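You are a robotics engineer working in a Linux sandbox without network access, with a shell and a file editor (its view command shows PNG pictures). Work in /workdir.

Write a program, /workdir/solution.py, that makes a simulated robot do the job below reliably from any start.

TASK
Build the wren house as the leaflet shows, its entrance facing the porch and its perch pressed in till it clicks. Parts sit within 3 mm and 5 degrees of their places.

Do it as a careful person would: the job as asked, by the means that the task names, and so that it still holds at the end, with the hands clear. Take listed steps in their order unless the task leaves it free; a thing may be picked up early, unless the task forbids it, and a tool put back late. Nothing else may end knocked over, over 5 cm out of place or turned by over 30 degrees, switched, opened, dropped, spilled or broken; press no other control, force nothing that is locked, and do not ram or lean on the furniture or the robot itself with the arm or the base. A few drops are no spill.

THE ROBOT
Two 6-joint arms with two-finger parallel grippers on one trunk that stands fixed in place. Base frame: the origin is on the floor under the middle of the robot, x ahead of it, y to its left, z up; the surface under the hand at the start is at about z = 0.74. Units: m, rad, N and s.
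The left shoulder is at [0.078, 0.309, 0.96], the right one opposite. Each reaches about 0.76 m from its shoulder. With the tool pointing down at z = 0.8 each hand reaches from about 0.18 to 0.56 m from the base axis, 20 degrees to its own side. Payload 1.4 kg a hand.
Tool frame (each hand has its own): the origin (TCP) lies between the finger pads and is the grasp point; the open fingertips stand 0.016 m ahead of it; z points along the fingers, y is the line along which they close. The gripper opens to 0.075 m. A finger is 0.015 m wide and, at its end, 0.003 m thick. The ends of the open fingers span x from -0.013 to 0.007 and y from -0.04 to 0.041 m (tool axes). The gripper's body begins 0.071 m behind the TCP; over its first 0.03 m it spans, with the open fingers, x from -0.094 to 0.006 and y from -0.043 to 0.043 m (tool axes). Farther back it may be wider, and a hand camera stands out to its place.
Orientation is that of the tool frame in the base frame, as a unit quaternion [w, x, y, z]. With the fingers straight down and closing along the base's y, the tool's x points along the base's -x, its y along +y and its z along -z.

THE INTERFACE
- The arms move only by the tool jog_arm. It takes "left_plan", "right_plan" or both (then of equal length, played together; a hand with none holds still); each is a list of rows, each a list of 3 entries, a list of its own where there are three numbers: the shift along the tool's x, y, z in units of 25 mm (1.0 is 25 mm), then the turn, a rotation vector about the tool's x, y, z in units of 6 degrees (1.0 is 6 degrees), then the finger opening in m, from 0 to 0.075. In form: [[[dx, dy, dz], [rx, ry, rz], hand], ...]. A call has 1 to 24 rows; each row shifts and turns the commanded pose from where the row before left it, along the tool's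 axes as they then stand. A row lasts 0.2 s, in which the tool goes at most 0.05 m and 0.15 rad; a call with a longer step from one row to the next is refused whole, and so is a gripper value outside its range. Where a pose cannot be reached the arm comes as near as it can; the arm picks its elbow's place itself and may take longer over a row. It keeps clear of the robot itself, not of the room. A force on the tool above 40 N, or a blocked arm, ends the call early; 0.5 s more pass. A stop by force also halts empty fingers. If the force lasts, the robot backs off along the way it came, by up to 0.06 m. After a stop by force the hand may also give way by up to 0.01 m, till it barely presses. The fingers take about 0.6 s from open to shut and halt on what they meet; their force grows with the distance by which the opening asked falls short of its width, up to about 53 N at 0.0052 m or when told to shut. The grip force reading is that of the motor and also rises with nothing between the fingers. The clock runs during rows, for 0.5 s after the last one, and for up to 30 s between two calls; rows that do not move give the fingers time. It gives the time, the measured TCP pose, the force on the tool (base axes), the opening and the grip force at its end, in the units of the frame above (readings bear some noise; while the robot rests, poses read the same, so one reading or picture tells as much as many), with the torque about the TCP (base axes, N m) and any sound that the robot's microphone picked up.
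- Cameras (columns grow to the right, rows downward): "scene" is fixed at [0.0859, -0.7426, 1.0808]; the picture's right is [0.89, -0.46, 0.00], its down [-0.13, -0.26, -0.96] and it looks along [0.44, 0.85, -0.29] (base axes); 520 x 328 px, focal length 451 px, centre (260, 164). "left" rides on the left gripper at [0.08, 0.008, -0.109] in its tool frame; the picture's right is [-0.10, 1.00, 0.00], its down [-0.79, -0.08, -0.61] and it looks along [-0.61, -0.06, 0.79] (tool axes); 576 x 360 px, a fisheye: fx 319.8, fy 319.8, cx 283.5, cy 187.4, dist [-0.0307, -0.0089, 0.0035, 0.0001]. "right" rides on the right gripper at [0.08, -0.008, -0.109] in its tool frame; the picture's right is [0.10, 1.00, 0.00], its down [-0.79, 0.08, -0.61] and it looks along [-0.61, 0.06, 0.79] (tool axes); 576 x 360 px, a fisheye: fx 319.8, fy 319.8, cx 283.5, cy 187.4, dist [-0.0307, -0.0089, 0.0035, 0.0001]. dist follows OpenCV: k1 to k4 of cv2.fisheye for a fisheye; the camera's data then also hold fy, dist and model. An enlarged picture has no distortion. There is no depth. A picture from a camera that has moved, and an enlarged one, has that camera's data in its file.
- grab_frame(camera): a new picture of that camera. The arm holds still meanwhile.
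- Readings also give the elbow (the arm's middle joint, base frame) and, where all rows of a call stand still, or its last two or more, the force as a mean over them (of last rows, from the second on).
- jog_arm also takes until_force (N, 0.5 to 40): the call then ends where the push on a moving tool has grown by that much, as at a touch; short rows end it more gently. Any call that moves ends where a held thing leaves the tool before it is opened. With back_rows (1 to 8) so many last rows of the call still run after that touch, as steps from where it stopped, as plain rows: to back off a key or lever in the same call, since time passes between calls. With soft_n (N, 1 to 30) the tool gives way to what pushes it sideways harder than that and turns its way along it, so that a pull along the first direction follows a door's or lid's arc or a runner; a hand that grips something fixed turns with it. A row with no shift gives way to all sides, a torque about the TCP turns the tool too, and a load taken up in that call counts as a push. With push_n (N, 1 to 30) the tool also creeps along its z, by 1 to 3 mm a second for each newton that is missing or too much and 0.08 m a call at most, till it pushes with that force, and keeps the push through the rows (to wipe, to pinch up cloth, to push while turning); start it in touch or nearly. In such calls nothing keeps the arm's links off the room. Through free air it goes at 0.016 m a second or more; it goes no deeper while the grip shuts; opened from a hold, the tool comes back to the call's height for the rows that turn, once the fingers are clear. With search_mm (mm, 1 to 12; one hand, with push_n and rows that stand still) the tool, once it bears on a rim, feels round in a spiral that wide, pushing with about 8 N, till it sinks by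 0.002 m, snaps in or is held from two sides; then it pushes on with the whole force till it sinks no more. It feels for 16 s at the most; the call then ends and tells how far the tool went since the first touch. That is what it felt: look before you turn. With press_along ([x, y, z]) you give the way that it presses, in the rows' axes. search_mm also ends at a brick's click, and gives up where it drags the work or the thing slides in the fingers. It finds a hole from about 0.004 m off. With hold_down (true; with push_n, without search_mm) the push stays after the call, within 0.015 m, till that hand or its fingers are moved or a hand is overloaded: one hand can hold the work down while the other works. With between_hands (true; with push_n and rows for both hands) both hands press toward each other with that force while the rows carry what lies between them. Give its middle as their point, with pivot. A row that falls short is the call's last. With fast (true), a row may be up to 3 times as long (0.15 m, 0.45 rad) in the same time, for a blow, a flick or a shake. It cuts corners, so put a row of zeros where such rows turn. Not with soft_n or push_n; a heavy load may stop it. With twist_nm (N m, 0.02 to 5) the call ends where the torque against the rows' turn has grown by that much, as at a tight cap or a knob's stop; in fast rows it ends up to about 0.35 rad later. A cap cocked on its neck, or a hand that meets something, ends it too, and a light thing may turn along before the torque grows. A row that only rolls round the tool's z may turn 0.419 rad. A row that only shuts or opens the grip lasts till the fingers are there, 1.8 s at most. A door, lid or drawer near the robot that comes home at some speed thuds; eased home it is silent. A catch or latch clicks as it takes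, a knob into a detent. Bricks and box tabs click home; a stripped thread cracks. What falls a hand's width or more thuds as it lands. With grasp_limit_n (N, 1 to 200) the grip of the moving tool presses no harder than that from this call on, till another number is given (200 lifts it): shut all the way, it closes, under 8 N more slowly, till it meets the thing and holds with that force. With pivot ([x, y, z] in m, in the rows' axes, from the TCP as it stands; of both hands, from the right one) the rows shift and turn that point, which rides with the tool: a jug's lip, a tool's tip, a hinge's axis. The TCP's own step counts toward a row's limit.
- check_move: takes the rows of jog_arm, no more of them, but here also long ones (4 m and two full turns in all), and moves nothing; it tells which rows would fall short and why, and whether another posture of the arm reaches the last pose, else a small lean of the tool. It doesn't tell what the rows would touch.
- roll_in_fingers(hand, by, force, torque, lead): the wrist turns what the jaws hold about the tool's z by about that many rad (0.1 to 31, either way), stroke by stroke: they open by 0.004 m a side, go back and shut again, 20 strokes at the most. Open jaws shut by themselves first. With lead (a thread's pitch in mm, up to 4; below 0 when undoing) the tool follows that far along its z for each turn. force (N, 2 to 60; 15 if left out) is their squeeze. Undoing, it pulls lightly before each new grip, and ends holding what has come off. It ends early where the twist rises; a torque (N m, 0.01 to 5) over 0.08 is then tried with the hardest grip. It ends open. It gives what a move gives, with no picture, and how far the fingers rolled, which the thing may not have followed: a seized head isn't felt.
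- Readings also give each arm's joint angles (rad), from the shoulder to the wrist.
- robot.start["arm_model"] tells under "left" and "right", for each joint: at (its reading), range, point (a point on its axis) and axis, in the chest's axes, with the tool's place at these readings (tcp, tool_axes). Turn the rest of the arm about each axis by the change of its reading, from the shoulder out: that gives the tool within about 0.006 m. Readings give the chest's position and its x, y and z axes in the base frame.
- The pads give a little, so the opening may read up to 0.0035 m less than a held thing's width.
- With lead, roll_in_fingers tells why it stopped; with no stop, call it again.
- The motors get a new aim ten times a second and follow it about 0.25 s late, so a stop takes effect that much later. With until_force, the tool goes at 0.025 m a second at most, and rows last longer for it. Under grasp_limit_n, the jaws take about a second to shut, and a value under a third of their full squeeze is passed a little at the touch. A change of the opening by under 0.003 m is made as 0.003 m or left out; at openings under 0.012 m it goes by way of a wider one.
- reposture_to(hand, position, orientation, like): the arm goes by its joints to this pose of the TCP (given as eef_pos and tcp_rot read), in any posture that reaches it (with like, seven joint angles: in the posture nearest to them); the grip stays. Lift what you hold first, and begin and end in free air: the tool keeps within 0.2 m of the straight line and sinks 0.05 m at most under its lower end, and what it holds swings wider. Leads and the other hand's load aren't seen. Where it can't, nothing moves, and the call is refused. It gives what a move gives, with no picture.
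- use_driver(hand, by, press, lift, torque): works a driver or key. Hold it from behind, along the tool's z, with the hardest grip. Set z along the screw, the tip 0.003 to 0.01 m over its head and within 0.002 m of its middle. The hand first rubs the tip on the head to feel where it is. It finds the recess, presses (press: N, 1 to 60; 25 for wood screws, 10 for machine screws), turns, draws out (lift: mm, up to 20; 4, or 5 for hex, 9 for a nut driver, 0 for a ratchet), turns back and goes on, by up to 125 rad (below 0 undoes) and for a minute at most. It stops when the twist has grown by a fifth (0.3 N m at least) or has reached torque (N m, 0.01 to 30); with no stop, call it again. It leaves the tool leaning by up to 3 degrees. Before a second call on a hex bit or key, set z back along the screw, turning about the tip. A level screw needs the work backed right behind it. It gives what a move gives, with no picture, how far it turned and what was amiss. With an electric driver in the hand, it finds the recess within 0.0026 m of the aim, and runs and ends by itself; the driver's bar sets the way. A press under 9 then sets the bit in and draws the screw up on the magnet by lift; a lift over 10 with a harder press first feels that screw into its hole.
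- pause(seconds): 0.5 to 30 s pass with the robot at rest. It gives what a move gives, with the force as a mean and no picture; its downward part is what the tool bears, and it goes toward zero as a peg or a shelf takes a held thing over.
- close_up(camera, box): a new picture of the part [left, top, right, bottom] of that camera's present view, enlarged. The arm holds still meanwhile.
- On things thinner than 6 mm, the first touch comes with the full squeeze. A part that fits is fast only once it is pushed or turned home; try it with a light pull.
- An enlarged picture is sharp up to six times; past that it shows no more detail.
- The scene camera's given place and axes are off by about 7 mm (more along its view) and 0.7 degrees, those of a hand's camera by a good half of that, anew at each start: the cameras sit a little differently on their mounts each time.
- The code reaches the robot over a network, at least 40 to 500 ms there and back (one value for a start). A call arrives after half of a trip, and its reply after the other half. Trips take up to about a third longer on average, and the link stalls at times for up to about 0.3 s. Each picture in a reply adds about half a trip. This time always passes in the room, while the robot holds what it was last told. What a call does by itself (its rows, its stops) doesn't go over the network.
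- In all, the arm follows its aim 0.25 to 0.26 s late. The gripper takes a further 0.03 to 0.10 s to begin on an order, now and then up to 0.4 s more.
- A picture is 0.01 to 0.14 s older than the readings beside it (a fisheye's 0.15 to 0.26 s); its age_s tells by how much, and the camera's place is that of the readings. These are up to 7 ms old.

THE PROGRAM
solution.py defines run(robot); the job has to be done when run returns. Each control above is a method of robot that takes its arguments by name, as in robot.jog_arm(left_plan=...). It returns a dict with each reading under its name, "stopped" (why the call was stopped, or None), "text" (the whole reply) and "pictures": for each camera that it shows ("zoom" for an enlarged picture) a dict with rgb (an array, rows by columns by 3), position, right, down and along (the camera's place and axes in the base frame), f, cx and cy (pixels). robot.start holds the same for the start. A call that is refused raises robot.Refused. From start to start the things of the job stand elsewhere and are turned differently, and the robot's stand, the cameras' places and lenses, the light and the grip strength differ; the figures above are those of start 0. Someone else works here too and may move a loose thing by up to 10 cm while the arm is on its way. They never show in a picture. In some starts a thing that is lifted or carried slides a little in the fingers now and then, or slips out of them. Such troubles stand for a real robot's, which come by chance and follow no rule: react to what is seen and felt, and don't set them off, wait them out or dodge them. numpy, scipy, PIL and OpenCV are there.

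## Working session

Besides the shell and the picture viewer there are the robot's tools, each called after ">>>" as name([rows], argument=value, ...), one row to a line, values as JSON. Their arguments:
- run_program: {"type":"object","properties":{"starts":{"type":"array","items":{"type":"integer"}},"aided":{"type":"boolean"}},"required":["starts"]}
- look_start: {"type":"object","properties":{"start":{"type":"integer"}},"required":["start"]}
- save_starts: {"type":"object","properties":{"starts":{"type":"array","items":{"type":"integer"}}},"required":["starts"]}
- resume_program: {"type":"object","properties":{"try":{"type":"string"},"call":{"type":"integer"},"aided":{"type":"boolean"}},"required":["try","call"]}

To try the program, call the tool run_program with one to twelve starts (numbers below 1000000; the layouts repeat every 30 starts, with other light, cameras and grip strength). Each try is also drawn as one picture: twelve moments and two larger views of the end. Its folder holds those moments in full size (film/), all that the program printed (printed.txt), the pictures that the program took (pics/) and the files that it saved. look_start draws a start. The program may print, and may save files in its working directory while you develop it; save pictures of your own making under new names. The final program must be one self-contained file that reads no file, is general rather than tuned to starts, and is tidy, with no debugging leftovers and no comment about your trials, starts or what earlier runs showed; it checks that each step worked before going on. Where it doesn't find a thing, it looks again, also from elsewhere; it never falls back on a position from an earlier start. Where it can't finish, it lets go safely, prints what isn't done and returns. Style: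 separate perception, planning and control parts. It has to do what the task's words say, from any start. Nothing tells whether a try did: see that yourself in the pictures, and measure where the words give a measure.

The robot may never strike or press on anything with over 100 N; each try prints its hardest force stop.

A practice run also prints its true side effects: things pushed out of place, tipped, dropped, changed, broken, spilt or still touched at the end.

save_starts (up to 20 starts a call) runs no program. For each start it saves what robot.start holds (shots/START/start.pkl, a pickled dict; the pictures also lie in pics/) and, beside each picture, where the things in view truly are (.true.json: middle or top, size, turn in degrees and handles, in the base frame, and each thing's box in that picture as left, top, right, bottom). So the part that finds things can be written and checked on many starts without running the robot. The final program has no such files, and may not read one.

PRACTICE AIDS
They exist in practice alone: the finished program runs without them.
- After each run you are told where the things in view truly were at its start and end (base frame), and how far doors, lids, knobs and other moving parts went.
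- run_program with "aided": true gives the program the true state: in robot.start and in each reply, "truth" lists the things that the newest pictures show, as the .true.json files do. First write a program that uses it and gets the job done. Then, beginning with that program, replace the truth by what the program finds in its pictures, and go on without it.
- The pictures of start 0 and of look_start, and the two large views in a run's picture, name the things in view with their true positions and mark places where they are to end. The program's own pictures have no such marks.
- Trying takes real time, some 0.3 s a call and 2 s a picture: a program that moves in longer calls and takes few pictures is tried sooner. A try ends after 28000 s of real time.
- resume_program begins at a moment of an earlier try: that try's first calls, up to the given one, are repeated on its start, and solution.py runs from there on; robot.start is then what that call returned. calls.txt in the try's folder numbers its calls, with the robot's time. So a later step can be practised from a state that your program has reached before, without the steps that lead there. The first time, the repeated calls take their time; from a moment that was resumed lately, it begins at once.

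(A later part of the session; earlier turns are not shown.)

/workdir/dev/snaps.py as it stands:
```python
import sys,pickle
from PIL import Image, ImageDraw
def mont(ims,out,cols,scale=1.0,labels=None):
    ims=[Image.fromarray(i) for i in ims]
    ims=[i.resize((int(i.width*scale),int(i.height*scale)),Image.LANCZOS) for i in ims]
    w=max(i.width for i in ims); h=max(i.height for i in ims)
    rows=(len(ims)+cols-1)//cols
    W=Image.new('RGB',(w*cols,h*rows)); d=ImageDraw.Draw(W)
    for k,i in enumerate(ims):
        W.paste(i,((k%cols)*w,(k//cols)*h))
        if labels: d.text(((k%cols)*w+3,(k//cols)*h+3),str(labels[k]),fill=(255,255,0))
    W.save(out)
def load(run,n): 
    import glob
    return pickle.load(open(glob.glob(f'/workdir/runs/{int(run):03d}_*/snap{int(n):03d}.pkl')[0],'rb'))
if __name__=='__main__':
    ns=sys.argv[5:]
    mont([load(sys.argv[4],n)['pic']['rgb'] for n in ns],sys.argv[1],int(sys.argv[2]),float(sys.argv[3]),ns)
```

```bash
cd /workdir; sed -n 345,470p runs/054_start443/log.txt | cut -c1-200; cat dev/m.py
```

```text
       l p[ 241.6  408.3 1006. ] lag[ 2.8 -2.1 -1.1  0.1  0.2  0.2] F[1.8 0.1 0.9] gap 74.6   
       r p[301.2  55.1 923.1] lag[ 0.1  0.2 -0.1  0.   0.   0. ] F[ 0.2  0.5 -0.6] gap 26.9   
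       r p[ 519.  -279.2  826. ] lag[-12.1  60.  -14.4  -4.1   4.8 -18.4] F[-0.8 -0.8 -1.1] gap 26.9   
       r p[ 509.4 -337.2  812. ] lag[-4.2  1.3 -2.4 -0.2 -0.2 -0.4] F[ 1.6  0.3 -1.4] gap 26.9   
       r p[ 509.9 -337.2  812.4] lag[-0.6  0.2  0.  -0.  -0.   0.1] F[ 0.4  0.6 -0.3] gap 33.9   
         v066r sight roof panel ok 0.95/211 [ 1.3  1.6  0.6  0.2 -0.3  0. ] s6
       r p[ 506.3 -339.9  780.6] lag[-0.  -1.7 -0.7  0.2  0.2  0.4] F[-0.5 -0.8  0.2] gap 33.9   
         v067r sight roof panel ok 0.91/235 [ 0.7 -0.  -0.8  0.1 -0.3  0. ] s3
       r p[ 506.1 -338.8  774.9] lag[ 0.8 -0.7 -0.6  0.  -0.1  0.1] F[ 0.3 -0.6  2.4] gap 33.9   
       r p[ 506.4 -337.7  774.6] lag[ 1.   0.3 -0.3 -0.  -0.1  0. ] F[-1.  -1.7  1.6] gap 33.9   
       r p[ 507.6 -337.   775.4] lag[-1.3  0.9  0.2 -0.2  0.2 -0. ] F[-1.5 -0.2  0.9] gap 12.8   
 400.8 #206 WITHDRAW right
       r p[ 508.2 -336.7  794.6] lag[ 0.   0.5  0.9 -0.2  0.1 -0.1] F[ 0.1 -0.5 -1.7] gap 0.0  stopped in row 3 (right hand): the held thing left the tool; the comma 
!! the roof panel slipped out of the fingers
 402.4 #207 WITHDRAW left
 402.4 #207 WITHDRAW right
       r p[ 508.  -336.9  806.7] lag[-0.  -0.2 -0.1  0.1  0.   0. ] F[ 0.4  0.7 -1.2] gap 0.0   
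 403.7 #208 FIND roof panel
         v068r sight tray ok 0.93/25 [ 0.   0.3  0.1  0.1 -0.   0. ] s0
         v068r search roof panel ok 0.98/255 [-0.6  1.3  0.5  0.3  0.1  0.3] s-1
         v069r sight roof panel ok 0.96/246 [ 0.3  0.  -0.1  0.  -0.1 -0. ] s3
 403.7 #210 FETCH roof panel
 403.7 #210 TAKE roof panel grip[   3.8   -0.    25.9 -166.3    0.    68.9]
       r p[ 506.2 -337.3  806. ] lag[ 2.4  0.1 -0.7  0.1  0.3 -0.1] F[ 1.5 -0.8 -1.2] gap 0.0   
       r p[ 506.4 -337.3  807. ] lag[-0.8  0.  -0.6 -0.2 -0.1 -0. ] F[ 0.9  0.2 -1.4] gap 33.9   
         v070r sight roof panel ok 0.95/249 [-0.2  0.1  0.1  0.  -0.  -0. ] s1
       r p[ 508.3 -338.5  780.7] lag[-0.3 -0.6 -0.3  0.2  0.3 -0.1] F[0.1 0.6 1. ] gap 33.9   
         v071r sight roof panel ok 0.92/237 [ 0.6  0.4 -0.7  0.1 -0.1 -0. ] s3
       r p[ 507.6 -338.1  775.1] lag[ 0.5 -0.2 -0.5  0.   0.1  0. ] F[ 0.2 -0.4  1.1] gap 33.9   
       r p[ 507.6 -337.3  774.9] lag[ 0.3  0.9  0.  -0.3  0.1 -0. ] F[ 0.1 -0.2  0.9] gap 12.8   
 419.3 #217 WITHDRAW right
       r p[ 506.9 -337.2  794. ] lag[ 1.1 -0.   0.1  0.   0.   0.1] F[ 1.1  0.9 -2.3] gap 12.8   
 420.8 #218 DELIVER roof panel
       r p[ 526.  -251.2  816.9] lag[-197.8 -149.7  126.3  -12.2  -24.5  -12.3] F[-1.6 -0.4 -1. ] gap 0.0  stopped in row 5 (right hand): the held thing left the tool; the comma 
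!! the roof panel slipped out of the fingers
 422.7 #219 WITHDRAW left
 422.7 #219 WITHDRAW right
       r p[ 525.8 -251.5  820. ] lag[ 0.6  0.   0.7 -0.   0.   0. ] F[-0.2 -1.1 -2.1] gap 0.0   
 424.1 #220 FIND roof panel
         v072r sight tray ok 0.56/27 [ 0.2  0.2  0.4  0.1 -0.   0. ] s1
         v072r search roof panel ok 0.85/200 [-7.9 58.  -5.8  6.4  9.7  1. ] s-1
         v073r sight roof panel ok 0.79/182 [ 0.6 -0.1 -0.3  0.  -0.1  0. ] s24
 424.1 #222 FETCH roof panel
 424.1 #222 TAKE roof panel grip[ -9.    4.6  27.3 113.4 113.4 -25.1]
       r p[ 526.2 -312.6  808.8] lag[ 1.1  0.6 -0.3  0.   0.4  0.1] F[-1.6 -0.3 -0.6] gap 0.0   
       r p[ 525.7 -312.3  807.6] lag[ 0.3  0.5  1.1 -0.4 -0.3 -0.1] F[-1.5  0.4  0. ] gap 74.9   
         v074r sight roof panel ok 0.79/174 [-1.   0.8  0.4 -0.1  0.1 -0. ] s3
       r p[ 526.6 -311.4  781.4] lag[-0.2  0.7  0.3 -0.1 -0.1  0.2] F[-0.9  0.   1.4] gap 74.9   
         v075r sight roof panel ok 0.77/185 [-0.   0.3 -0.4 -0.  -0.1 -0. ] s2
       r p[ 526.3 -311.5  776. ] lag[ 0.1  1.   0.6 -0.1 -0.1  0. ] F[-2.9 -0.1  1.1] gap 74.9   
       r p[ 525.7 -311.5  775.7] lag[ 0.2  0.6  0.2  0.1 -0.   0.2] F[ 2.  -0.1  3.7] gap 58.9   
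 449.9 #229 WITHDRAW right
       r p[ 525.2 -312.1  794.3] lag[ 1.1  0.3  1.  -0.1  0.2 -0. ] F[ 0.1 -0.4 -1.4] gap 58.9   
 451.4 #230 DELIVER roof panel
       r p[423.4 -22.5 898.2] lag[ 1.2 -1.3  1.5  0.6  0.2 -0.2] F[-3.4 -1.2 -1.8] gap 58.9   
         v076r sight floor ok 0.72/123 [-1.2  0.1 -0.4  0.1  0.1 -0.1] s2
         v076r sight roof panel ok 0.83/164 [ 0.1  0.4 -0.6  0.4  0.   0.1] s0
 455.3 #232 WATCH left roof panel
       l p[ 312.    36.9 1027.1] lag[ 0.7 -0.1  0.4  0.1 -0.2  0.2] F[-1.8  0.8 -1.7] gap 74.6   
         v077l sight floor ok 0.86/388 [-1.3 -0.6  0.7  0.   0.1  0.1] s2
         v077l sight roof panel ok 0.94/151 [ 0.2 -0.2  1.3  0.5  0.4  0.2] s6
         v078r sight floor ok 0.75/94 [ 0.  -0.2  0.   0.  -0.  -0. ] s2
         v078r sight roof panel ok 0.85/168 [ 0.   0.  -0.6 -0.4 -0.1 -0. ] s2
       r p[418.9 -19.8 890. ] lag[ 1.  -1.7  0.7  0.2  0.2 -0.2] F[ 3.   0.  -0.8] gap 58.9   
 463.0 #236 INSERT  
         v079l sight floor ok 0.88/366 [ 0.1 -0.   0.   0.  -0.   0. ] s0
         v079l sight roof panel ok 0.95/151 [-0.  -0.1  0.5  0.4  0.1  0.1] s1
         v080r sight floor ok 0.87/197 [-0.  -0.5  0.4 -0.1 -0.  -0. ] s2
         v080r sight roof panel ok 0.86/170 [ 0.   0.1 -0.3 -0.2 -0.  -0. ] s4
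       r p[416.3 -18.1 889.7] lag[ 0.3  0.5 -0.1 -0.2 -0.1  0. ] F[ 3.1  1.3 -1.1] gap 58.9   
       r p[416.4 -17.2 891. ] lag[-0.7  1.6 -0.6  0.1  0.1  0.2] F[0.1 0.1 0.4] gap 58.9   
       r p[416.9 -17.1 888.9] lag[-0.5  0.1  1.  -0.1  0.1  0.1] F[-2.8 -0.7 -1.2] gap 58.9   
       r p[416.3 -18.6 888.6] lag[ 1.  -0.3  0.3 -0.   0.   0.1] F[ 3.2  1.2 -1.5] gap 58.9   
       r p[409.6 -14.  877.9] lag[-0.7  0.2 -1.7  0.2 -0.2 -0. ] F[ 2.2 -1.4  0. ] gap 58.9 U  
   => depth 12.0 of 12 offsets [-0.1  0.   0.   0.1  0.  -0.3]
 471.9 #243 RELEASE roof panel
       r p[409.4 -13.6 878.7] lag[-0.4  0.8 -0.2 -0.   0.1 -0. ] F[ 0.7 -0.5  0.2] gap 73.0   
 473.2 #244 WITHDRAW right
       r p[423.6 -22.9 905.7] lag[ 0.7  1.9 -0.1 -0.3 -0.1  0.1] F[-3.1 -0.4 -1.3] gap 73.0   
 475.0 #245 CHECK roof panel  
         v081l sight floor ok 0.87/363 [ 0.7  0.4  0.   0.  -0.  -0.2] s0
         v081l sight roof panel ok 0.92/183 [-0.6  1.   1.   0.   0.4  0. ] s1
         v082r sight floor ok 0.82/311 [-1.1  0.1 -0.6 -0.   0.   0.1] s5
         v082r sight roof panel ok 0.80/168 [ 0.1  0.1 -0.5 -0.1 -0.1 -0.1] s4
   => placed roof panel [-1.   0.7  1.   0.   0.3  0.1]
 475.0 #247 FETCH ridge beam
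 475.0 #247 TAKE ridge beam grip[  -0.    -2.3   25.9 -121.   121.    12.7]
       l p[ 241.6  410.8 1001.8] lag[ 3.8  0.5  3.8  0.3  0.5 -0.2] F[0.3 0.  0.5] gap 74.6   
       r p[422.6 -22.6 904. ] lag[ 1.6 -0.9  1.7 -0.1  0.1  0.1] F[1.4 0.7 0.2] gap 64.0   
       r p[ 329.6 -198.9  806.4] lag[-1.  -1.6  0.5  0.2 -0.1 -0.1] F[ 0.2 -1.4 -0.4] gap 64.0   
         v083r sight ridge beam ok 1.00/150 [ 1.6  1.6  1.4  0.3 -0.2 -0.1] s7
       r p[ 327.1 -198.9  781.2] lag[-0.5  0.8 -0.7  0.2 -0.3 -0. ] F[-0.7  0.9 -0.7] gap 64.0   
         v084r sight ridge beam ok 1.00/162 [ 0.  -0.6  0.2 -0.  -0.  -0.1] s3
       r p[ 327.6 -199.   773.9] lag[-0.4  0.   1.5  0.1  0.3 -0.1] F[ 0.  -0.1  0. ] gap 64.0   
       r p[ 327.3 -200.1  774.7] lag[ 0.5  0.3  0.4 -0.3 -0.1  0. ] F[-0.4  0.9 -1. ] gap 64.0   
       r p[ 327.1 -199.8  775.5] lag[-0.6  0.2 -0.7  0.  -0.2  0.1] F[-0.1  0.  -0.1] gap 45.1   
 493.0 #256 WITHDRAW right
       r p[ 327.2 -200.1  803.3] lag[ 0.5  0.1  0.2 -0.  -0.   0. ] F[ 0.5 -0.2 -1. ] gap 45.1   
 494.7 #257 DELIVER ridge beam
       r p[ 399.1 -156.3  911.8] lag[61.  -0.7 31.5 -6.1  7.5 -6.6] F[ 0.   0.1 -0.3] gap 0.0  stopped in row 9 (right hand): the held thing left the tool; the comma heard: thud
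!! the ridge beam slipped out of the fingers
 498.0 #258 WITHDRAW left
 498.0 #258 WITHDRAW right
 498.0 #258 FIND ridge beam
         v085r sight floor ok 0.97/307 [-0.9 -0.6  0.5 -0.1  0.1  0.1] s4
         v085r sight tray ok 0.96/73 [-0.4 -1.  -0.1 -0.1  0.  -0. ] s2
         v085r search ridge beam ok 1.00/88 [ -11.6  -42.   -17.5   -6.8   13.1 -173.4] s-1
         v086r sight ridge beam ok 1.00/99 [ 0.1 -0.1  0.  -0.  -0.   0. ] s1
 498.0 #260 FETCH ridge beam
 498.0 #260 TAKE ridge beam grip[  0.    7.8  24.6 100.8 100.8 -41.8]
       r p[ 380.3 -207.3  805.8] lag[ 0.5 -0.3 -0.5  0.1  0.2 -0. ] F[ 1.3  0.4 -0.1] gap 0.0   
       r p[ 381.  -206.8  806.3] lag[-0.7 -0.6  0.   0.2 -0.4 -0.6] F[ 0.3  0.  -0.1] gap 63.7   
         v087r sight ridge beam ok 1.00/153 [-0.6  0.3  0.   0.   0.1  0. ] s0
       r p[ 379.1 -206.1  779.2] lag[-0.8  0.8 -0.1 -0.3  0.1  0.1] F[-0.1 -0.2  0.7] gap 63.7   
         v088r sight ridge beam ok 0.89/158 [-0.1  0.3 -0.3  0.1 -0.  -0. ] s1
       r p[ 378.4 -206.9  773.2] lag[ 0.5  1.3 -0.   0.4  0.3  0.1] F[ 0.3 -0.7  1.3] gap 63.7   
       r p[ 380.2 -207.   772.1] lag[ 1.2 -0.5  0.8  0.4 -0.   0.3] F[-1.4  0.6  0.6] gap 63.7   
       r p[ 378.8 -206.7  773.4] lag[ 0.3  0.9 -0.   0.1 -0.1  0. ] F[ 0.6 -0.4 -0.5] gap 63.7   
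       r p[ 379.6 -206.   774.6] lag[-1.5 -0.7 -0.3 -0.2 -0.2 -0.2] F[-0.1 -0.1 -0.1] gap 44.8   
 519.4 #269 WITHDRAW right
       r p[ 378.8 -205.4  807.5] lag[-1.   0.9 -0.3 -0.2 -0.   0. ] F[ 0.6  0.7 -0.7] gap 44.8   
 521.1 #270 DELIVER ridge beam
       r p[349.9  16.5 939.1] lag[ 1.9 -0.5 -0.3  0.2  0.5 -0.2] F[ 0.6 -0.4  0.9] gap 44.8   
         v089r sight floor ok 0.71/110 [ 1.3 -0.1 -0.1 -0.  -0.2 -0.3] s12
         v089r sight ridge beam ok 0.91/140 [ 0.2  0.7  0.2  0.3 -0.4 -0.6] s1
 526.4 #272 WATCH left ridge beam
"""python m.py RUN_DIR_PREFIX cols n n n ...  -> /tmp/m.png"""
import sys,glob,cv2,numpy as np
from snaps import mont
d=glob.glob('/workdir/runs/'+sys.argv[1]+'*')[0]
ns=sys.argv[3:]
ims=[cv2.imread('%s/v/%03d.jpg'%(d,int(n)))[...,::-1] for n in ns]
ims=[cv2.resize(i,None,fx=min(1,480/i.shape[0]),fy=min(1,480/i.shape[0]),interpolation=cv2.INTER_AREA) for i in ims]
mont(ims,'/tmp/m.png',int(sys.argv[2]),1.0,ns)
```

```bash
cd /workdir; cat src/d_scene.py
```

```text
from c_vision import *
from e_reach import *

# ======================================================================================================================
# Perception: where the things and the hands truly are
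# ======================================================================================================================


SLIPS = [shift(z=11 + slid) @ turn("y", turned) @ shift(z=-11) for slid in (0, 8) for turned in (-10, 10, -24, 24)]


class Thing:
    """A thing of the job. local is its pose in the frame of what it is on: None, another thing, or a hand's name.

    A missing thing is no longer at that pose, or has not been found yet; a fallen one may lie in any way.
    """

    def __init__(self, shape, on=None, local=None):
        self.shape, self.on, self.local, self.rows = shape, on, local, None
        self.missing, self.fallen = local is None, False

    @property
    def held(self):
        return self.on in HANDS


class Scene:
    """One Kalman filter for the errors of both arms' readings and for the poses of the things.

    An arm's error has five parts: joint offsets, sag under the arm's weight, a small wander that is forgotten as
    the arm moves on, a shift of its base, and a twist of its tool.
    """

    OFFSET, SAG, WANDER, BASE, TOOL = slice(0, 6), slice(6, 12), slice(12, 18), slice(18, 21), slice(21, 27)
    USUAL_SAG = np.radians([0, 0.1, 0.15, 1.0, 1.0, 0])
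    ARM_DOUBT = np.r_[np.radians([1.5, 1.5, 1.5, 2.5, 2.5, 2.5]), np.radians([0, 0.15, 0.2, 0.6, 0.6, 0]),
                      np.radians([0.06, 0.06, 0.08, 0.15, 0.15, 0.15]), np.array([2, 2, 4]) * MM,
                      np.array([1.5, 1.5, 1.5]) * MM, np.radians([0.4, 0.4, 0.4])]
    SIGHT_DOUBT = doubt(0.15, 0.08)
    SURPRISE = 40.0

    def __init__(self, arms, mounts, lenses):
        self.arms, self.mounts, self.lenses = arms, dict(mounts), lenses
        self.house, self.rack, self.tray, self.leaflet = (Thing(shape) for shape in (FLOOR, RACK, TRAY, LEAFLET))
        self.parts = [Thing(shape, self.rack, slot) for shape, slot in RACK_SLOTS]
        self.parts += [Thing(shape) for shape in (PANEL, PANEL, BEAM, PERCH)]
        self.things = [self.house, self.rack, self.tray, self.leaflet] + self.parts
        self.things += [Thing(BLOCK, self.tray, BLOCK_SPOT), Thing(BORDER, self.tray, SAME)]
        size = len(self.ARM_DOUBT)
        self.arm_rows = {hand: np.arange(size) + k * size for k, hand in enumerate(HANDS)}
        for k, thing in enumerate(self.things):
            thing.rows = np.arange(6) + 2 * size + 6 * k
        self.covariance = np.diag(np.r_[self.ARM_DOUBT, self.ARM_DOUBT, np.ones(6 * len(self.things))] ** 2)
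        self.errors = {hand: np.zeros(size) for hand in HANDS}
        for errors in self.errors.values():
            errors[self.SAG] = self.USUAL_SAG
        self.q, self.gap = {}, {}

    # ---- the arms

    def bias(self, hand, q):
        e = self.errors[hand]
        return e[self.OFFSET] + e[self.WANDER] + e[self.SAG] * self.arms[hand].sag(q)

    def tool(self, hand, q=None):
        """The true pose of a tool when its joints read q."""
        q, e = self.q[hand] if q is None else q, self.errors[hand]
        return pose(None, e[self.BASE]) @ self.arms[hand].forward(q + self.bias(hand, q)) @ twist(e[self.TOOL])

    def posture(self, hand, tools):
        e = self.errors[hand]
        return self.arms[hand].inverse(pose(None, -e[self.BASE]) @ tools @ inv(twist(e[self.TOOL])))

    def angles(self, hand, tools):
        """The readings at which a tool truly has these poses."""
        true = self.posture(hand, tools)[0]
        return true - self.bias(hand, true - self.bias(hand, true))

    def margin(self, hand, tools):
        """About how many degrees these poses of a tool leave to the ends of its arm's joints."""
        arm, (true, bend) = self.arms[hand], self.posture(hand, tools)
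        read = true - self.bias(hand, Kinematics.WORKING)
        return np.degrees(np.min([arm.margin(read), arm.margin(true) + 0.03, bend], axis=0))

    def arm_moved(self, hand, q):
        if hand in self.q:
            kept = np.exp(-np.linalg.norm(q - self.q[hand]) / 0.4)
            rows = self.arm_rows[hand][self.WANDER]
            self.errors[hand][self.WANDER] *= kept
            self.covariance[rows] *= kept
            self.covariance[:, rows] *= kept
            self.covariance[rows, rows] += (1 - kept ** 2) * self.ARM_DOUBT[self.WANDER] ** 2
        self.q[hand] = q

    def _tool_slopes(self, hand):
        """How the twist of a tool changes with each of its arm's errors."""
        q, arm = self.q[hand], self.arms[hand]
        true = q + self.bias(hand, q)
        T = arm.forward(true)
        joints = np.array([twist_of(D) for D in inv(T) @ arm.forward(true + 1e-6 * np.eye(6))]).T / 1e-6
        return np.c_[joints, joints * arm.sag(q), joints, np.r_[T[:3, :3].T, np.zeros((3, 3))], np.eye(6)]

    def place_views(self, views):
        for view in views:
            view.tool = self.tool(view.hand, view.q)
            view.camera = view.tool @ self.mounts[view.hand]

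    def find_fingers(self, view):
        """Measures how a camera sits on its hand from a picture of the open fingers; tells whether that worked."""
        group, given = [(view.fingers, SAME)], inv(self.mounts[view.hand])
        view.camera, view.tool = SAME, None
        fit = Fit([view], group, align_by_colour(view, group, given, 5.5), doubt(8, 0.4), reach=24, prior=given)
        if fit.share > 0.75:
            self.mounts[view.hand] = inv(fit.pose)
        return fit.share > 0.75

    # ---- the things

    def where(self, thing):
        if thing.on is None or thing.local is None:
            return thing.local
        frame = self.tool(thing.on) if thing.held else self.where(thing.on)
        return None if frame is None else frame @ thing.local

    @property
    def site(self):
        """The pose of the house's floor."""
        return self.where(self.house)

    def load(self, hand):
        return next((thing for thing in self.things if thing.on == hand), None)

    def root(self, thing):
        return thing.on if isinstance(thing.on, Thing) else thing

    def group(self, thing):
        return [(thing.shape, SAME)] + [(other.shape, other.local) for other in self.things if other.on is thing]

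    def bodies(self, *but):
        """(shape, pose) of all things whose place is known, but for these and what is on them."""
        found = [(thing.shape, self.where(thing)) for thing in self.things
                 if not any(other is thing or other is thing.on for other in but if other is not None)]
        return [(shape, T) for shape, T in found if T is not None]

    def put(self, thing, on, T, covariance):
        """Gives a thing a new pose T in the base frame and forgets how it was tied to other estimates."""
        thing.on, thing.local, thing.missing = on, SAME, False
        thing.local = inv(self.where(thing)) @ T
        self.covariance[thing.rows] = 0
        self.covariance[:, thing.rows] = 0
        self.covariance[np.ix_(thing.rows, thing.rows)] = covariance

    def attach(self, part, place):
        part.on, part.local = self.house, place

    def lose(self, thing):
        if thing.local is not None:
            self.put(thing, None, self.where(thing), doubt(50, 30))
        thing.missing = True

    def drop(self, thing):
        """A thing has fallen out of a hand; till it is found it is taken to lie straight below."""
        T = self.where(thing)
        fall = apply(T, thing.shape.skin)[:, 2].min() - self.support(T[:3, 3]) * MM
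        self.put(thing, None, pose(None, (0, 0, -max(fall, 0))) @ T, doubt(50, 30))
        thing.missing = thing.fallen = True

    def grasped(self, thing, grip):
        """The pose that a thing takes in a tool's frame as the fingers shut on it from about a grip's entry."""
        off = twist_of(inv(self.tool(grip.hand)) @ self.where(thing) @ grip.entry) * [1, 0, 1, 0, 1, 0]
        return twist(off) @ inv(grip.tool)

    def hold(self, thing, hand, local):
        self.put(thing, hand, self.tool(hand) @ local, np.zeros((6, 6)))
        self.loosen_load(hand, 1.2, 0.7)

    def loosen_house(self, mm):
        """Allows for the house's having been pushed by about so many mm."""
        self.covariance[np.ix_(self.house.rows, self.house.rows)] += doubt((mm, mm, 0), (0, 0, mm / 2))

    def loosen_load(self, hand, mm, across=0.1):
        """Allows for a load's having slid and turned between the pads by about so many mm, and a little across them."""
        load = self.load(hand)
        C = carry_over(load.local)
        self.covariance[np.ix_(load.rows, load.rows)] += C @ doubt((mm, across, mm), (across, 1.7 * mm, across)) @ C.T

    def _sight_slopes(self, hand, thing):
        """How a thing's twist, as a hand's camera sees it, changes with each number in the filter."""
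        H = np.zeros((6, len(self.covariance)))
        H[:, thing.rows] = np.eye(6)
        T = self.where(thing)
        for arm, sign in ((hand, -1), (thing.on, 1)):
            if arm in HANDS:
                H[:, self.arm_rows[arm]] += sign * carry_over(inv(self.tool(arm)) @ T) @ self._tool_slopes(arm)
        return H

    def sight_doubt(self, hand, thing):
        H = self._sight_slopes(hand, thing)
        return H @ self.covariance @ H.T + self.SIGHT_DOUBT

    def _weigh(self, hand, thing, fit):
        """The twist from a thing's expected pose to its likeliest one after a fit, and how surprising that is."""
        stiffness = np.linalg.inv(self.sight_doubt(hand, thing))
        seen = twist_of(inv(self.where(thing)) @ fit.pose)
        x = np.linalg.solve(stiffness + fit.information, fit.information @ seen + fit.pull)
        return x, x @ stiffness @ x + (x - seen) @ fit.information @ (x - seen) - 2 * fit.pull @ (x - seen)

    def _update(self, hand, thing, fit):
        H, stiffness = self._sight_slopes(hand, thing), np.linalg.inv(self.sight_doubt(hand, thing))
        gain = self.covariance @ H.T @ stiffness
        change = gain @ self._weigh(hand, thing, fit)[0]
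        self.covariance -= gain @ (np.linalg.inv(stiffness) - np.linalg.inv(stiffness + fit.information)) @ gain.T
        self.covariance = (self.covariance + self.covariance.T) / 2
        for arm in HANDS:
            self.errors[arm] += change[self.arm_rows[arm]]
        for other in self.things:
            if other.local is not None and self.root(other) is other:
                other.local = other.local @ twist(change[other.rows])

    def _accept(self, hand, thing, fit):
        """Takes a fit into the filter: as the thing where it was, else as lying elsewhere, else as at any angle."""
        if not thing.missing and self._weigh(hand, thing, fit)[1] < self.SURPRISE:
            return self._update(hand, thing, fit)
        T = None if thing.held else self.resting_pose(thing, fit.pose)
        if T is not None:
            self.put(thing, None, T, level_doubt(T, (30, 30, 0.3), (0.15, 0.15, 15)))
        if T is None or self._weigh(hand, thing, fit)[1] > self.SURPRISE:
            self.put(thing, thing.on, fit.pose, doubt(10, 6))
        self._update(hand, thing, fit)

    def support(self, point):
        """The height in mm of what lies under a point: the house's floor, the tray, the rack or the bench."""
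        for thing in (self.house, self.tray, self.rack):
            if thing.local is not None and not thing.held:
                local = apply(inv(thing.local), np.r_[point[:2], thing.local[2, 3]])
                tops = [corners[:, 2].max() for corners in thing.shape.corners
                        if ((local > corners.min(0)) & (local < corners.max(0)))[:2].all()]
                if tops:
                    return BENCH + (RESTS[thing.shape][0][2, 3] + max(tops)) / MM
        return TRAY_TOP if self.tray.local is None else BENCH

    @property
    def front(self):
        """The x at which the bench begins: a little before the boards that stand on it."""
        boards = [board for board in (self.rack, self.tray) if board.local is not None]
        return min((apply(board.local, board.shape.vertices)[:, 0].min() for board in boards), default=0.18) - 0.05

    def loose(self, shape):
        return [part for part in self.parts if part.shape is shape and part.on is not self.house]

    def free_places(self, shape):
        taken = [part.local[:3, 3] for part in self.parts if part.on is self.house and part.shape is shape]
        return [place for place in PLACES[shape] if not any(np.allclose(place[:3, 3], spot) for spot in taken)]

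    def sockets(self, thing):
        """The poses in which a part could sit in the rack, in its block or in the house."""
        if thing not in self.parts:
            return []
        filled = [part.local for part in self.parts if part.on is self.rack]
        sockets = [(self.house, place) for place in self.free_places(thing.shape)]
        sockets += [(self.rack, slot) for shape, slot in RACK_SLOTS
                    if shape is thing.shape and not any(slot is T for T in filled)]
        sockets += [(self.tray, BLOCK_SPOT @ IN_BLOCK)] * (thing.shape is PERCH)
        return [self.where(base) @ T for base, T in sockets if not base.missing]

    def resting_pose(self, thing, T):
        """The pose near T in which a thing would sit in a socket or lie squarely on what is under it; or None."""
        for socket in self.sockets(thing):
            if max(apart(socket, T)) < 5:
                return socket
        for rest in RESTS[thing.shape]:
            up = T[:3, :3] @ rest[2, :3]
            if thing.shape is PERCH:
                up = np.cross(T[:3, 0], np.cross((0, 0, 1), T[:3, 0]))
            if up[2] > np.cos(np.radians(10)):
                height = self.support(apply(T, thing.shape.middle)) if thing in self.parts else BENCH
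                return pose(rot(np.cross(up, [0, 0, 1])) @ T[:3, :3], np.r_[T[:2, 3], rest[2, 3] + height * MM])
        return None

    def _fit(self, views, thing, guess, covariance):
        lever = thing.shape.radius * np.sqrt(np.trace(covariance[3:, 3:]))
        distance = np.linalg.norm(apply(guess, thing.shape.middle) - views[0].camera[:3, 3])
        reach = np.clip(2 * np.sqrt(np.trace(covariance[:3, :3]) + lever ** 2) * views[0].f[0] / distance, 7, 24)
        return Fit(views, self.group(thing), guess, covariance, self.blinds(views[0].hand, thing), reach)

    def blinds(self, hand, thing):
        """The bodies that may hide a thing from a hand's camera, but for that hand itself."""
        other = OTHER[hand]
        _, joints, axes = self.arms[other].links(self.q[other] + self.bias(other, self.q[other]))
        tool, fingers = self.tool(other), hand_shape(round(self.gap[other], 3))
        return self.bodies(thing) + [(fingers, tool), (WRIST, tool), (FOREARM, pose(axes[1], joints[2]))]

    def promise(self, hand, tool, part):
        """The information on a part's pose against the house that a hand's camera would give from a tool pose."""
        lens = self.lenses[hand]
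        lens.tool, lens.camera, lens.fingers = tool, tool @ self.mounts[hand], hand_shape(round(self.gap[hand], 3))
        outlines = (Outline(lens, self.group(thing), self.where(thing), self.blinds(hand, thing))
                    for thing in (part, self.house))
        of_part, of_house = (np.linalg.inv(outline.promise() + np.linalg.inv(doubt(20, 20))) for outline in outlines)
        C = carry_over(inv(self.site) @ self.where(part))
        return np.linalg.inv(of_part + C @ of_house @ C.T + self.SIGHT_DOUBT)

    def _begin(self, views):
        self.arm_moved(views[0].hand, views[0].q)
        self.place_views(views)

    def _best_twin(self, views, thing, fit, lead):
        """A fit, or that of one of its twin poses if it has more detail by that lead. Lying squarely counts too."""
        degrees = 12 if thing.shape is PERCH and thing.fallen else (2, 2, 3)
        twins = [self._fit(views, thing, T, level_doubt(T, 4, degrees)) for T in twin_poses(thing, fit.pose)]
        return max([fit] + twins, key=lambda other: other.detail + lead * (other is fit)
                   + 10 * (thing.fallen and self.resting_pose(thing, other.pose) is not None))

    def sight(self, views, thing, lead=None):
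        """Measures a thing near where it is expected, in views from one camera pose. Gives the fit, or None.

        With a lead its twin poses are tried too. A held board that is seen edge-on would fit in many poses, so such a
        view may only refine the expected one.
        """
        thing = self.root(thing)
        if thing.missing:
            return None
        self._begin(views)
        hand, expected = views[0].hand, self.where(thing)
        slack = doubt(1.5, 1) if thing.held else level_doubt(expected, (2, 2, 0.3), (0.2, 0.2, 1.5))
        covariance = self.sight_doubt(hand, thing) + slack
        eye = unit(apply(inv(expected), views[0].camera[:3, 3]) - thing.shape.middle)
        edge_on = thing.held and thing.shape in BOARDS and abs(eye[1]) < 0.15
        fit = self._fit(views, thing, expected, covariance)
        if fit.share < 0.75 and not edge_on:
            guesses = [align_by_colour(views[0], self.group(thing), expected, 12, self.blinds(hand, thing))]
            guesses += [self.tool(thing.on) @ slip @ thing.local for slip in SLIPS if thing.held and fit.share < 0.6]
            other = best_fit(self._fit(views, thing, guess, covariance + doubt(3, 3)) for guess in guesses)
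            fit = best_fit([fit, other]) if other.share > fit.share + 0.1 else fit
        if lead is not None:
            fit = self._best_twin(views, thing, fit, lead)
        vague = np.trace(covariance[:3, :3]) > (6 * MM) ** 2 and not thing.held
        oddness = 1 if vague else np.clip(self._weigh(hand, thing, fit)[1] / 15 - 1, 0, 1)
        if fit.share < 0.45 + oddness * (0.15 if fit.count > 150 else 0.3) or fit.count < 25 + 20 * oddness:
            return None
        if edge_on and (oddness > 0 or apart(expected, fit.pose)[0] > 6):
            return None
        self._accept(hand, thing, fit)
        return fit

    def lookalikes(self, thing):
        """The bodies that could be taken for a thing by their colour; the leaflet shows all of the colours."""
        colours = ("wood", "orange") if thing.shape is PERCH else (self.anchor(thing)[0].main_colour,)
        return [(shape, T) for shape, T in self.bodies(thing) if shape.main_colour in colours or shape is LEAFLET]

    def anchor(self, thing):
        """The (shape, pose) in a thing's group by which it is searched for."""
        return self.group(thing)[-1 if thing is self.rack else 0]

    def _lying(self, view, thing, rests, tilt):
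        """The best good fit of a thing anywhere in a view, lying in one of these ways or tilted by about so many
        degrees from it; or None."""
        group, known, (anchor, S) = self.group(thing), self.lookalikes(thing), self.anchor(thing)
        if thing.fallen and anchor not in (WALL, PERCH):
            known = [body for body in known if body[0] is not LEAFLET]
        step, rated, masked = anchor.radius / 10, [], view.covered(known)
        for rest in rests:
            rest = shift(z=BENCH if thing in (self.house, self.rack) else TRAY_TOP - 3) @ rest
            middle = apply(rest @ S, anchor.middle)
            spots = coloured_spots(view, anchor.main_colour, middle[2], step, masked)
            spots = spots[spots[:, 0] > self.front]
            if anchor is PERCH:
                haunts = [near.local[:2, 3] for near in (thing, self.tray) if near.local is not None]
                spots = spots[cdist(spots, haunts).min(1) < 0.25]
            if len(spots) > 12:
                symmetric = thing.shape in (FLOOR, PANEL, BEAM) and abs(rest[2, 2]) > 0.99
                headings = np.arange(0, 180 if symmetric else 360, 12)
                rated += rate_poses([view], group, pose(None, -middle * [1, 1, 0]) @ rest, spots, headings, step,
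                                    [body for body in known if body[0] is not BORDER])
        mm, degrees = (1.5 * step / MM, 1.5 * step / MM, 4 + tilt), (tilt, tilt, 8)
        fits = [self._fit([view], thing, T, level_doubt(T, mm, degrees))
                for T in likeliest(rated, step, min((6 if anchor is PERCH else 3) * len(rests), 14))]
        fit = best_fit(fit for fit in fits if view.filling(anchor, fit.pose @ S, masked) > 0.35)
        if fit is None or fit.share < 0.4:
            return None
        fit = self._best_twin([view], thing, fit, 0)
        contour = (~Outline(view, group, fit.pose, whole=True).crease).sum()
        if fit.share < 0.65 or fit.count < 0.45 * contour:
            return None
        return self._ring_side(view, thing, fit) if thing.shape is ENTRANCE else fit

    def _ring_side(self, view, gable, fit):
        """Of a fit of the entrance gable and its half turn, the one with the brass ring on the right face; None if the
        view does not show that."""
        eye = unit(apply(inv(fit.pose), view.camera[:3, 3]) - RING)
        spoke = np.array([17.5, 6 * np.sign(eye[1]), 0]) * MM
        ring = apply(fit.pose, RING + spin(1, np.arange(24) * np.pi / 12) @ spoke)
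        ring = ring[view.shows(ring, self.blinds(view.hand, gable))]
        if abs(eye[1]) < 0.3 or len(ring) < 8:
            return None
        bare = sample(view.likeness("red"), view.project(apply(inv(view.camera), ring))[None]).mean() > 0.4
        return fit if bare == (eye[1] > 0) else self._fit([view], gable, fit.pose @ HALF_TURN[1], doubt(2, 1.5))

    def _seated(self, view, thing, socket):
        """The fit of a part in one of its sockets, if that is a good one; else None.

        The perch is hard to tell from its block, but the block shows a dark hole without it.
        """
        fit = self._fit([view], thing, socket, doubt(2, 1.5))
        if thing.shape is not PERCH or socket[2, 0] > -0.9:
            return fit if fit.share > 0.75 and fit.count > 40 else None
        top = apply(socket, np.mgrid[0:1, -12:13:3, -12:13:3].reshape(3, -1).T * MM)
        light = sample(view.rgb, view.project(apply(inv(view.camera), top))[None])[0].max(1)
        plugged = view.shows(top, self.bodies(thing)).all() and light.min() > 0.4 * np.median(light)
        return fit if plugged and fit.share > 0.5 else None

    def search(self, views, thing, sockets=()):
        """Looks for a thing in each of the views: in these sockets, then all over. Gives the best fit, or None."""
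        self.place_views(views)
        ways = [(RESTS[thing.shape], 2), (leanings(thing.shape), 12)] if thing.fallen else [(RESTS[thing.shape][:1], 2)]
        fit = (best_fit(self._seated(view, thing, socket) for view in views for socket in sockets)
               or best_fit(self._lying(view, thing, *way) for view in views for way in ways))
        if fit is not None:
            self._begin([fit.outlines[0].view])
            self._accept(fit.outlines[0].view.hand, thing, fit)
        return fit

    def search_wide(self, views, thing, middle, spread, headings, step):
        """Looks for the tray or the leaflet round a spot, in views from several poses that each show a part of it."""
        self.place_views(views)
        spots, others = middle + np.mgrid[-spread:spread:step, -spread:spread:step].reshape(2, -1).T, self.bodies(thing)
        rated = rate_poses(views, [(thing.shape, SAME)], shift(z=BENCH) @ RESTS[thing.shape][0], spots,
                           range(*headings, 6), step, others)
        fits = [Fit(views, self.group(thing), G, level_doubt(G, (15, 15, 1), (0.3, 0.3, 5)), others, reach=24)
                for T in likeliest(rated, step, 3) for G in [T] + twin_poses(thing, T)]
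        fit = max(fits, key=lambda f: f.count, default=None)
        if fit is None or fit.share < 0.3 or fit.count < 30:
            return None
        self.put(thing, None, fit.pose, level_doubt(fit.pose, (3, 3, 0.5), (0.2, 0.2, 1)))
        return fit

    def take_stock(self, views):
        """Finds all the things in views from several poses: first those that show how the arms err."""
        present, roof = dict(self.q), [part for part in self.parts if part.shape in (PANEL, BEAM)]
        left, right = ([view for view in views if view.hand == hand] for hand in HANDS)

        def measure(thing, first):
            fit = self.search(first, thing) if thing.missing else None
            for view in first + [view for view in views if view not in first]:
                if fit is None or view is not fit.outlines[0].view:
                    self.sight([view], thing)

        measure(self.house, right + left)
        measure(self.rack, left)
        for part in roof:
            measure(part, right)
        spots = [part.local[:2, 3] for part in roof if not part.missing]
        if spots and self.tray.missing:
            self.search_wide(right, self.tray, np.mean(spots, axis=0), 0.12, (0, 180), 0.012)
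        if self.leaflet.missing:
            self.search_wide(views, self.leaflet, np.array([0.66, 0.05]), 0.26, (-120, -59), 0.02)
        if not self.tray.missing:
            measure(self.tray, right)
            perch = self.parts[-1]
            if perch.missing:
                self.search(right, perch, self.sockets(perch)[-1:])
        for hand, q in present.items():
            self.arm_moved(hand, q)


def best_fit(fits):
    return max((fit for fit in fits if fit is not None), key=lambda fit: fit.merit, default=None)


def level_doubt(T, mm, degrees):
    """doubt, with the figures given along the base's axes, for a thing at T."""
    turned = np.kron(np.eye(2), T[:3, :3].T)
    return turned @ doubt(mm, degrees) @ turned.T


def twin_poses(thing, T):
    """The poses in which a thing looks much, but not quite, as at T. Only one that has fallen can be upside down, or
    lean on something."""
    shape = thing.shape
    if shape is WALL:
        middle, turns = shift(z=45), [turn("y", a) for a in (90, 180, 270)]
    elif shape is PANEL:
        middle, turns = shift(z=4), [turn(axis, 180) for axis in ("zxy" if thing.fallen else "z")]
    elif shape is BEAM:
        middle, turns = shift(z=14), [turn("y", 180)] * thing.fallen
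    elif shape is PERCH and thing.fallen:
        lying = turn("z", np.degrees(np.arctan2(T[1, 0], T[0, 0])))
        middle, turns = pose(None, shape.middle), [inv(pose(T[:3, :3])) @ lying @ turn("y", tilt) @ R
                                                   for tilt in range(-70, 71, 35) for R in HALF_TURN]
    else:
        angles = {FLOOR: (90, 180, 270), PERCH: (180,), TRAY: (180,)}.get(shape, ()) * int(abs(T[2, 0]) < 0.9)
        middle, turns = pose(None, shape.middle), [turn("z", a) for a in angles]
    return [T @ middle @ R @ inv(middle) for R in turns]
```

```bash
cd /workdir/dev; python m.py 054_start443 3 66 72 74 83 85 97
```

```text
(no output)
```

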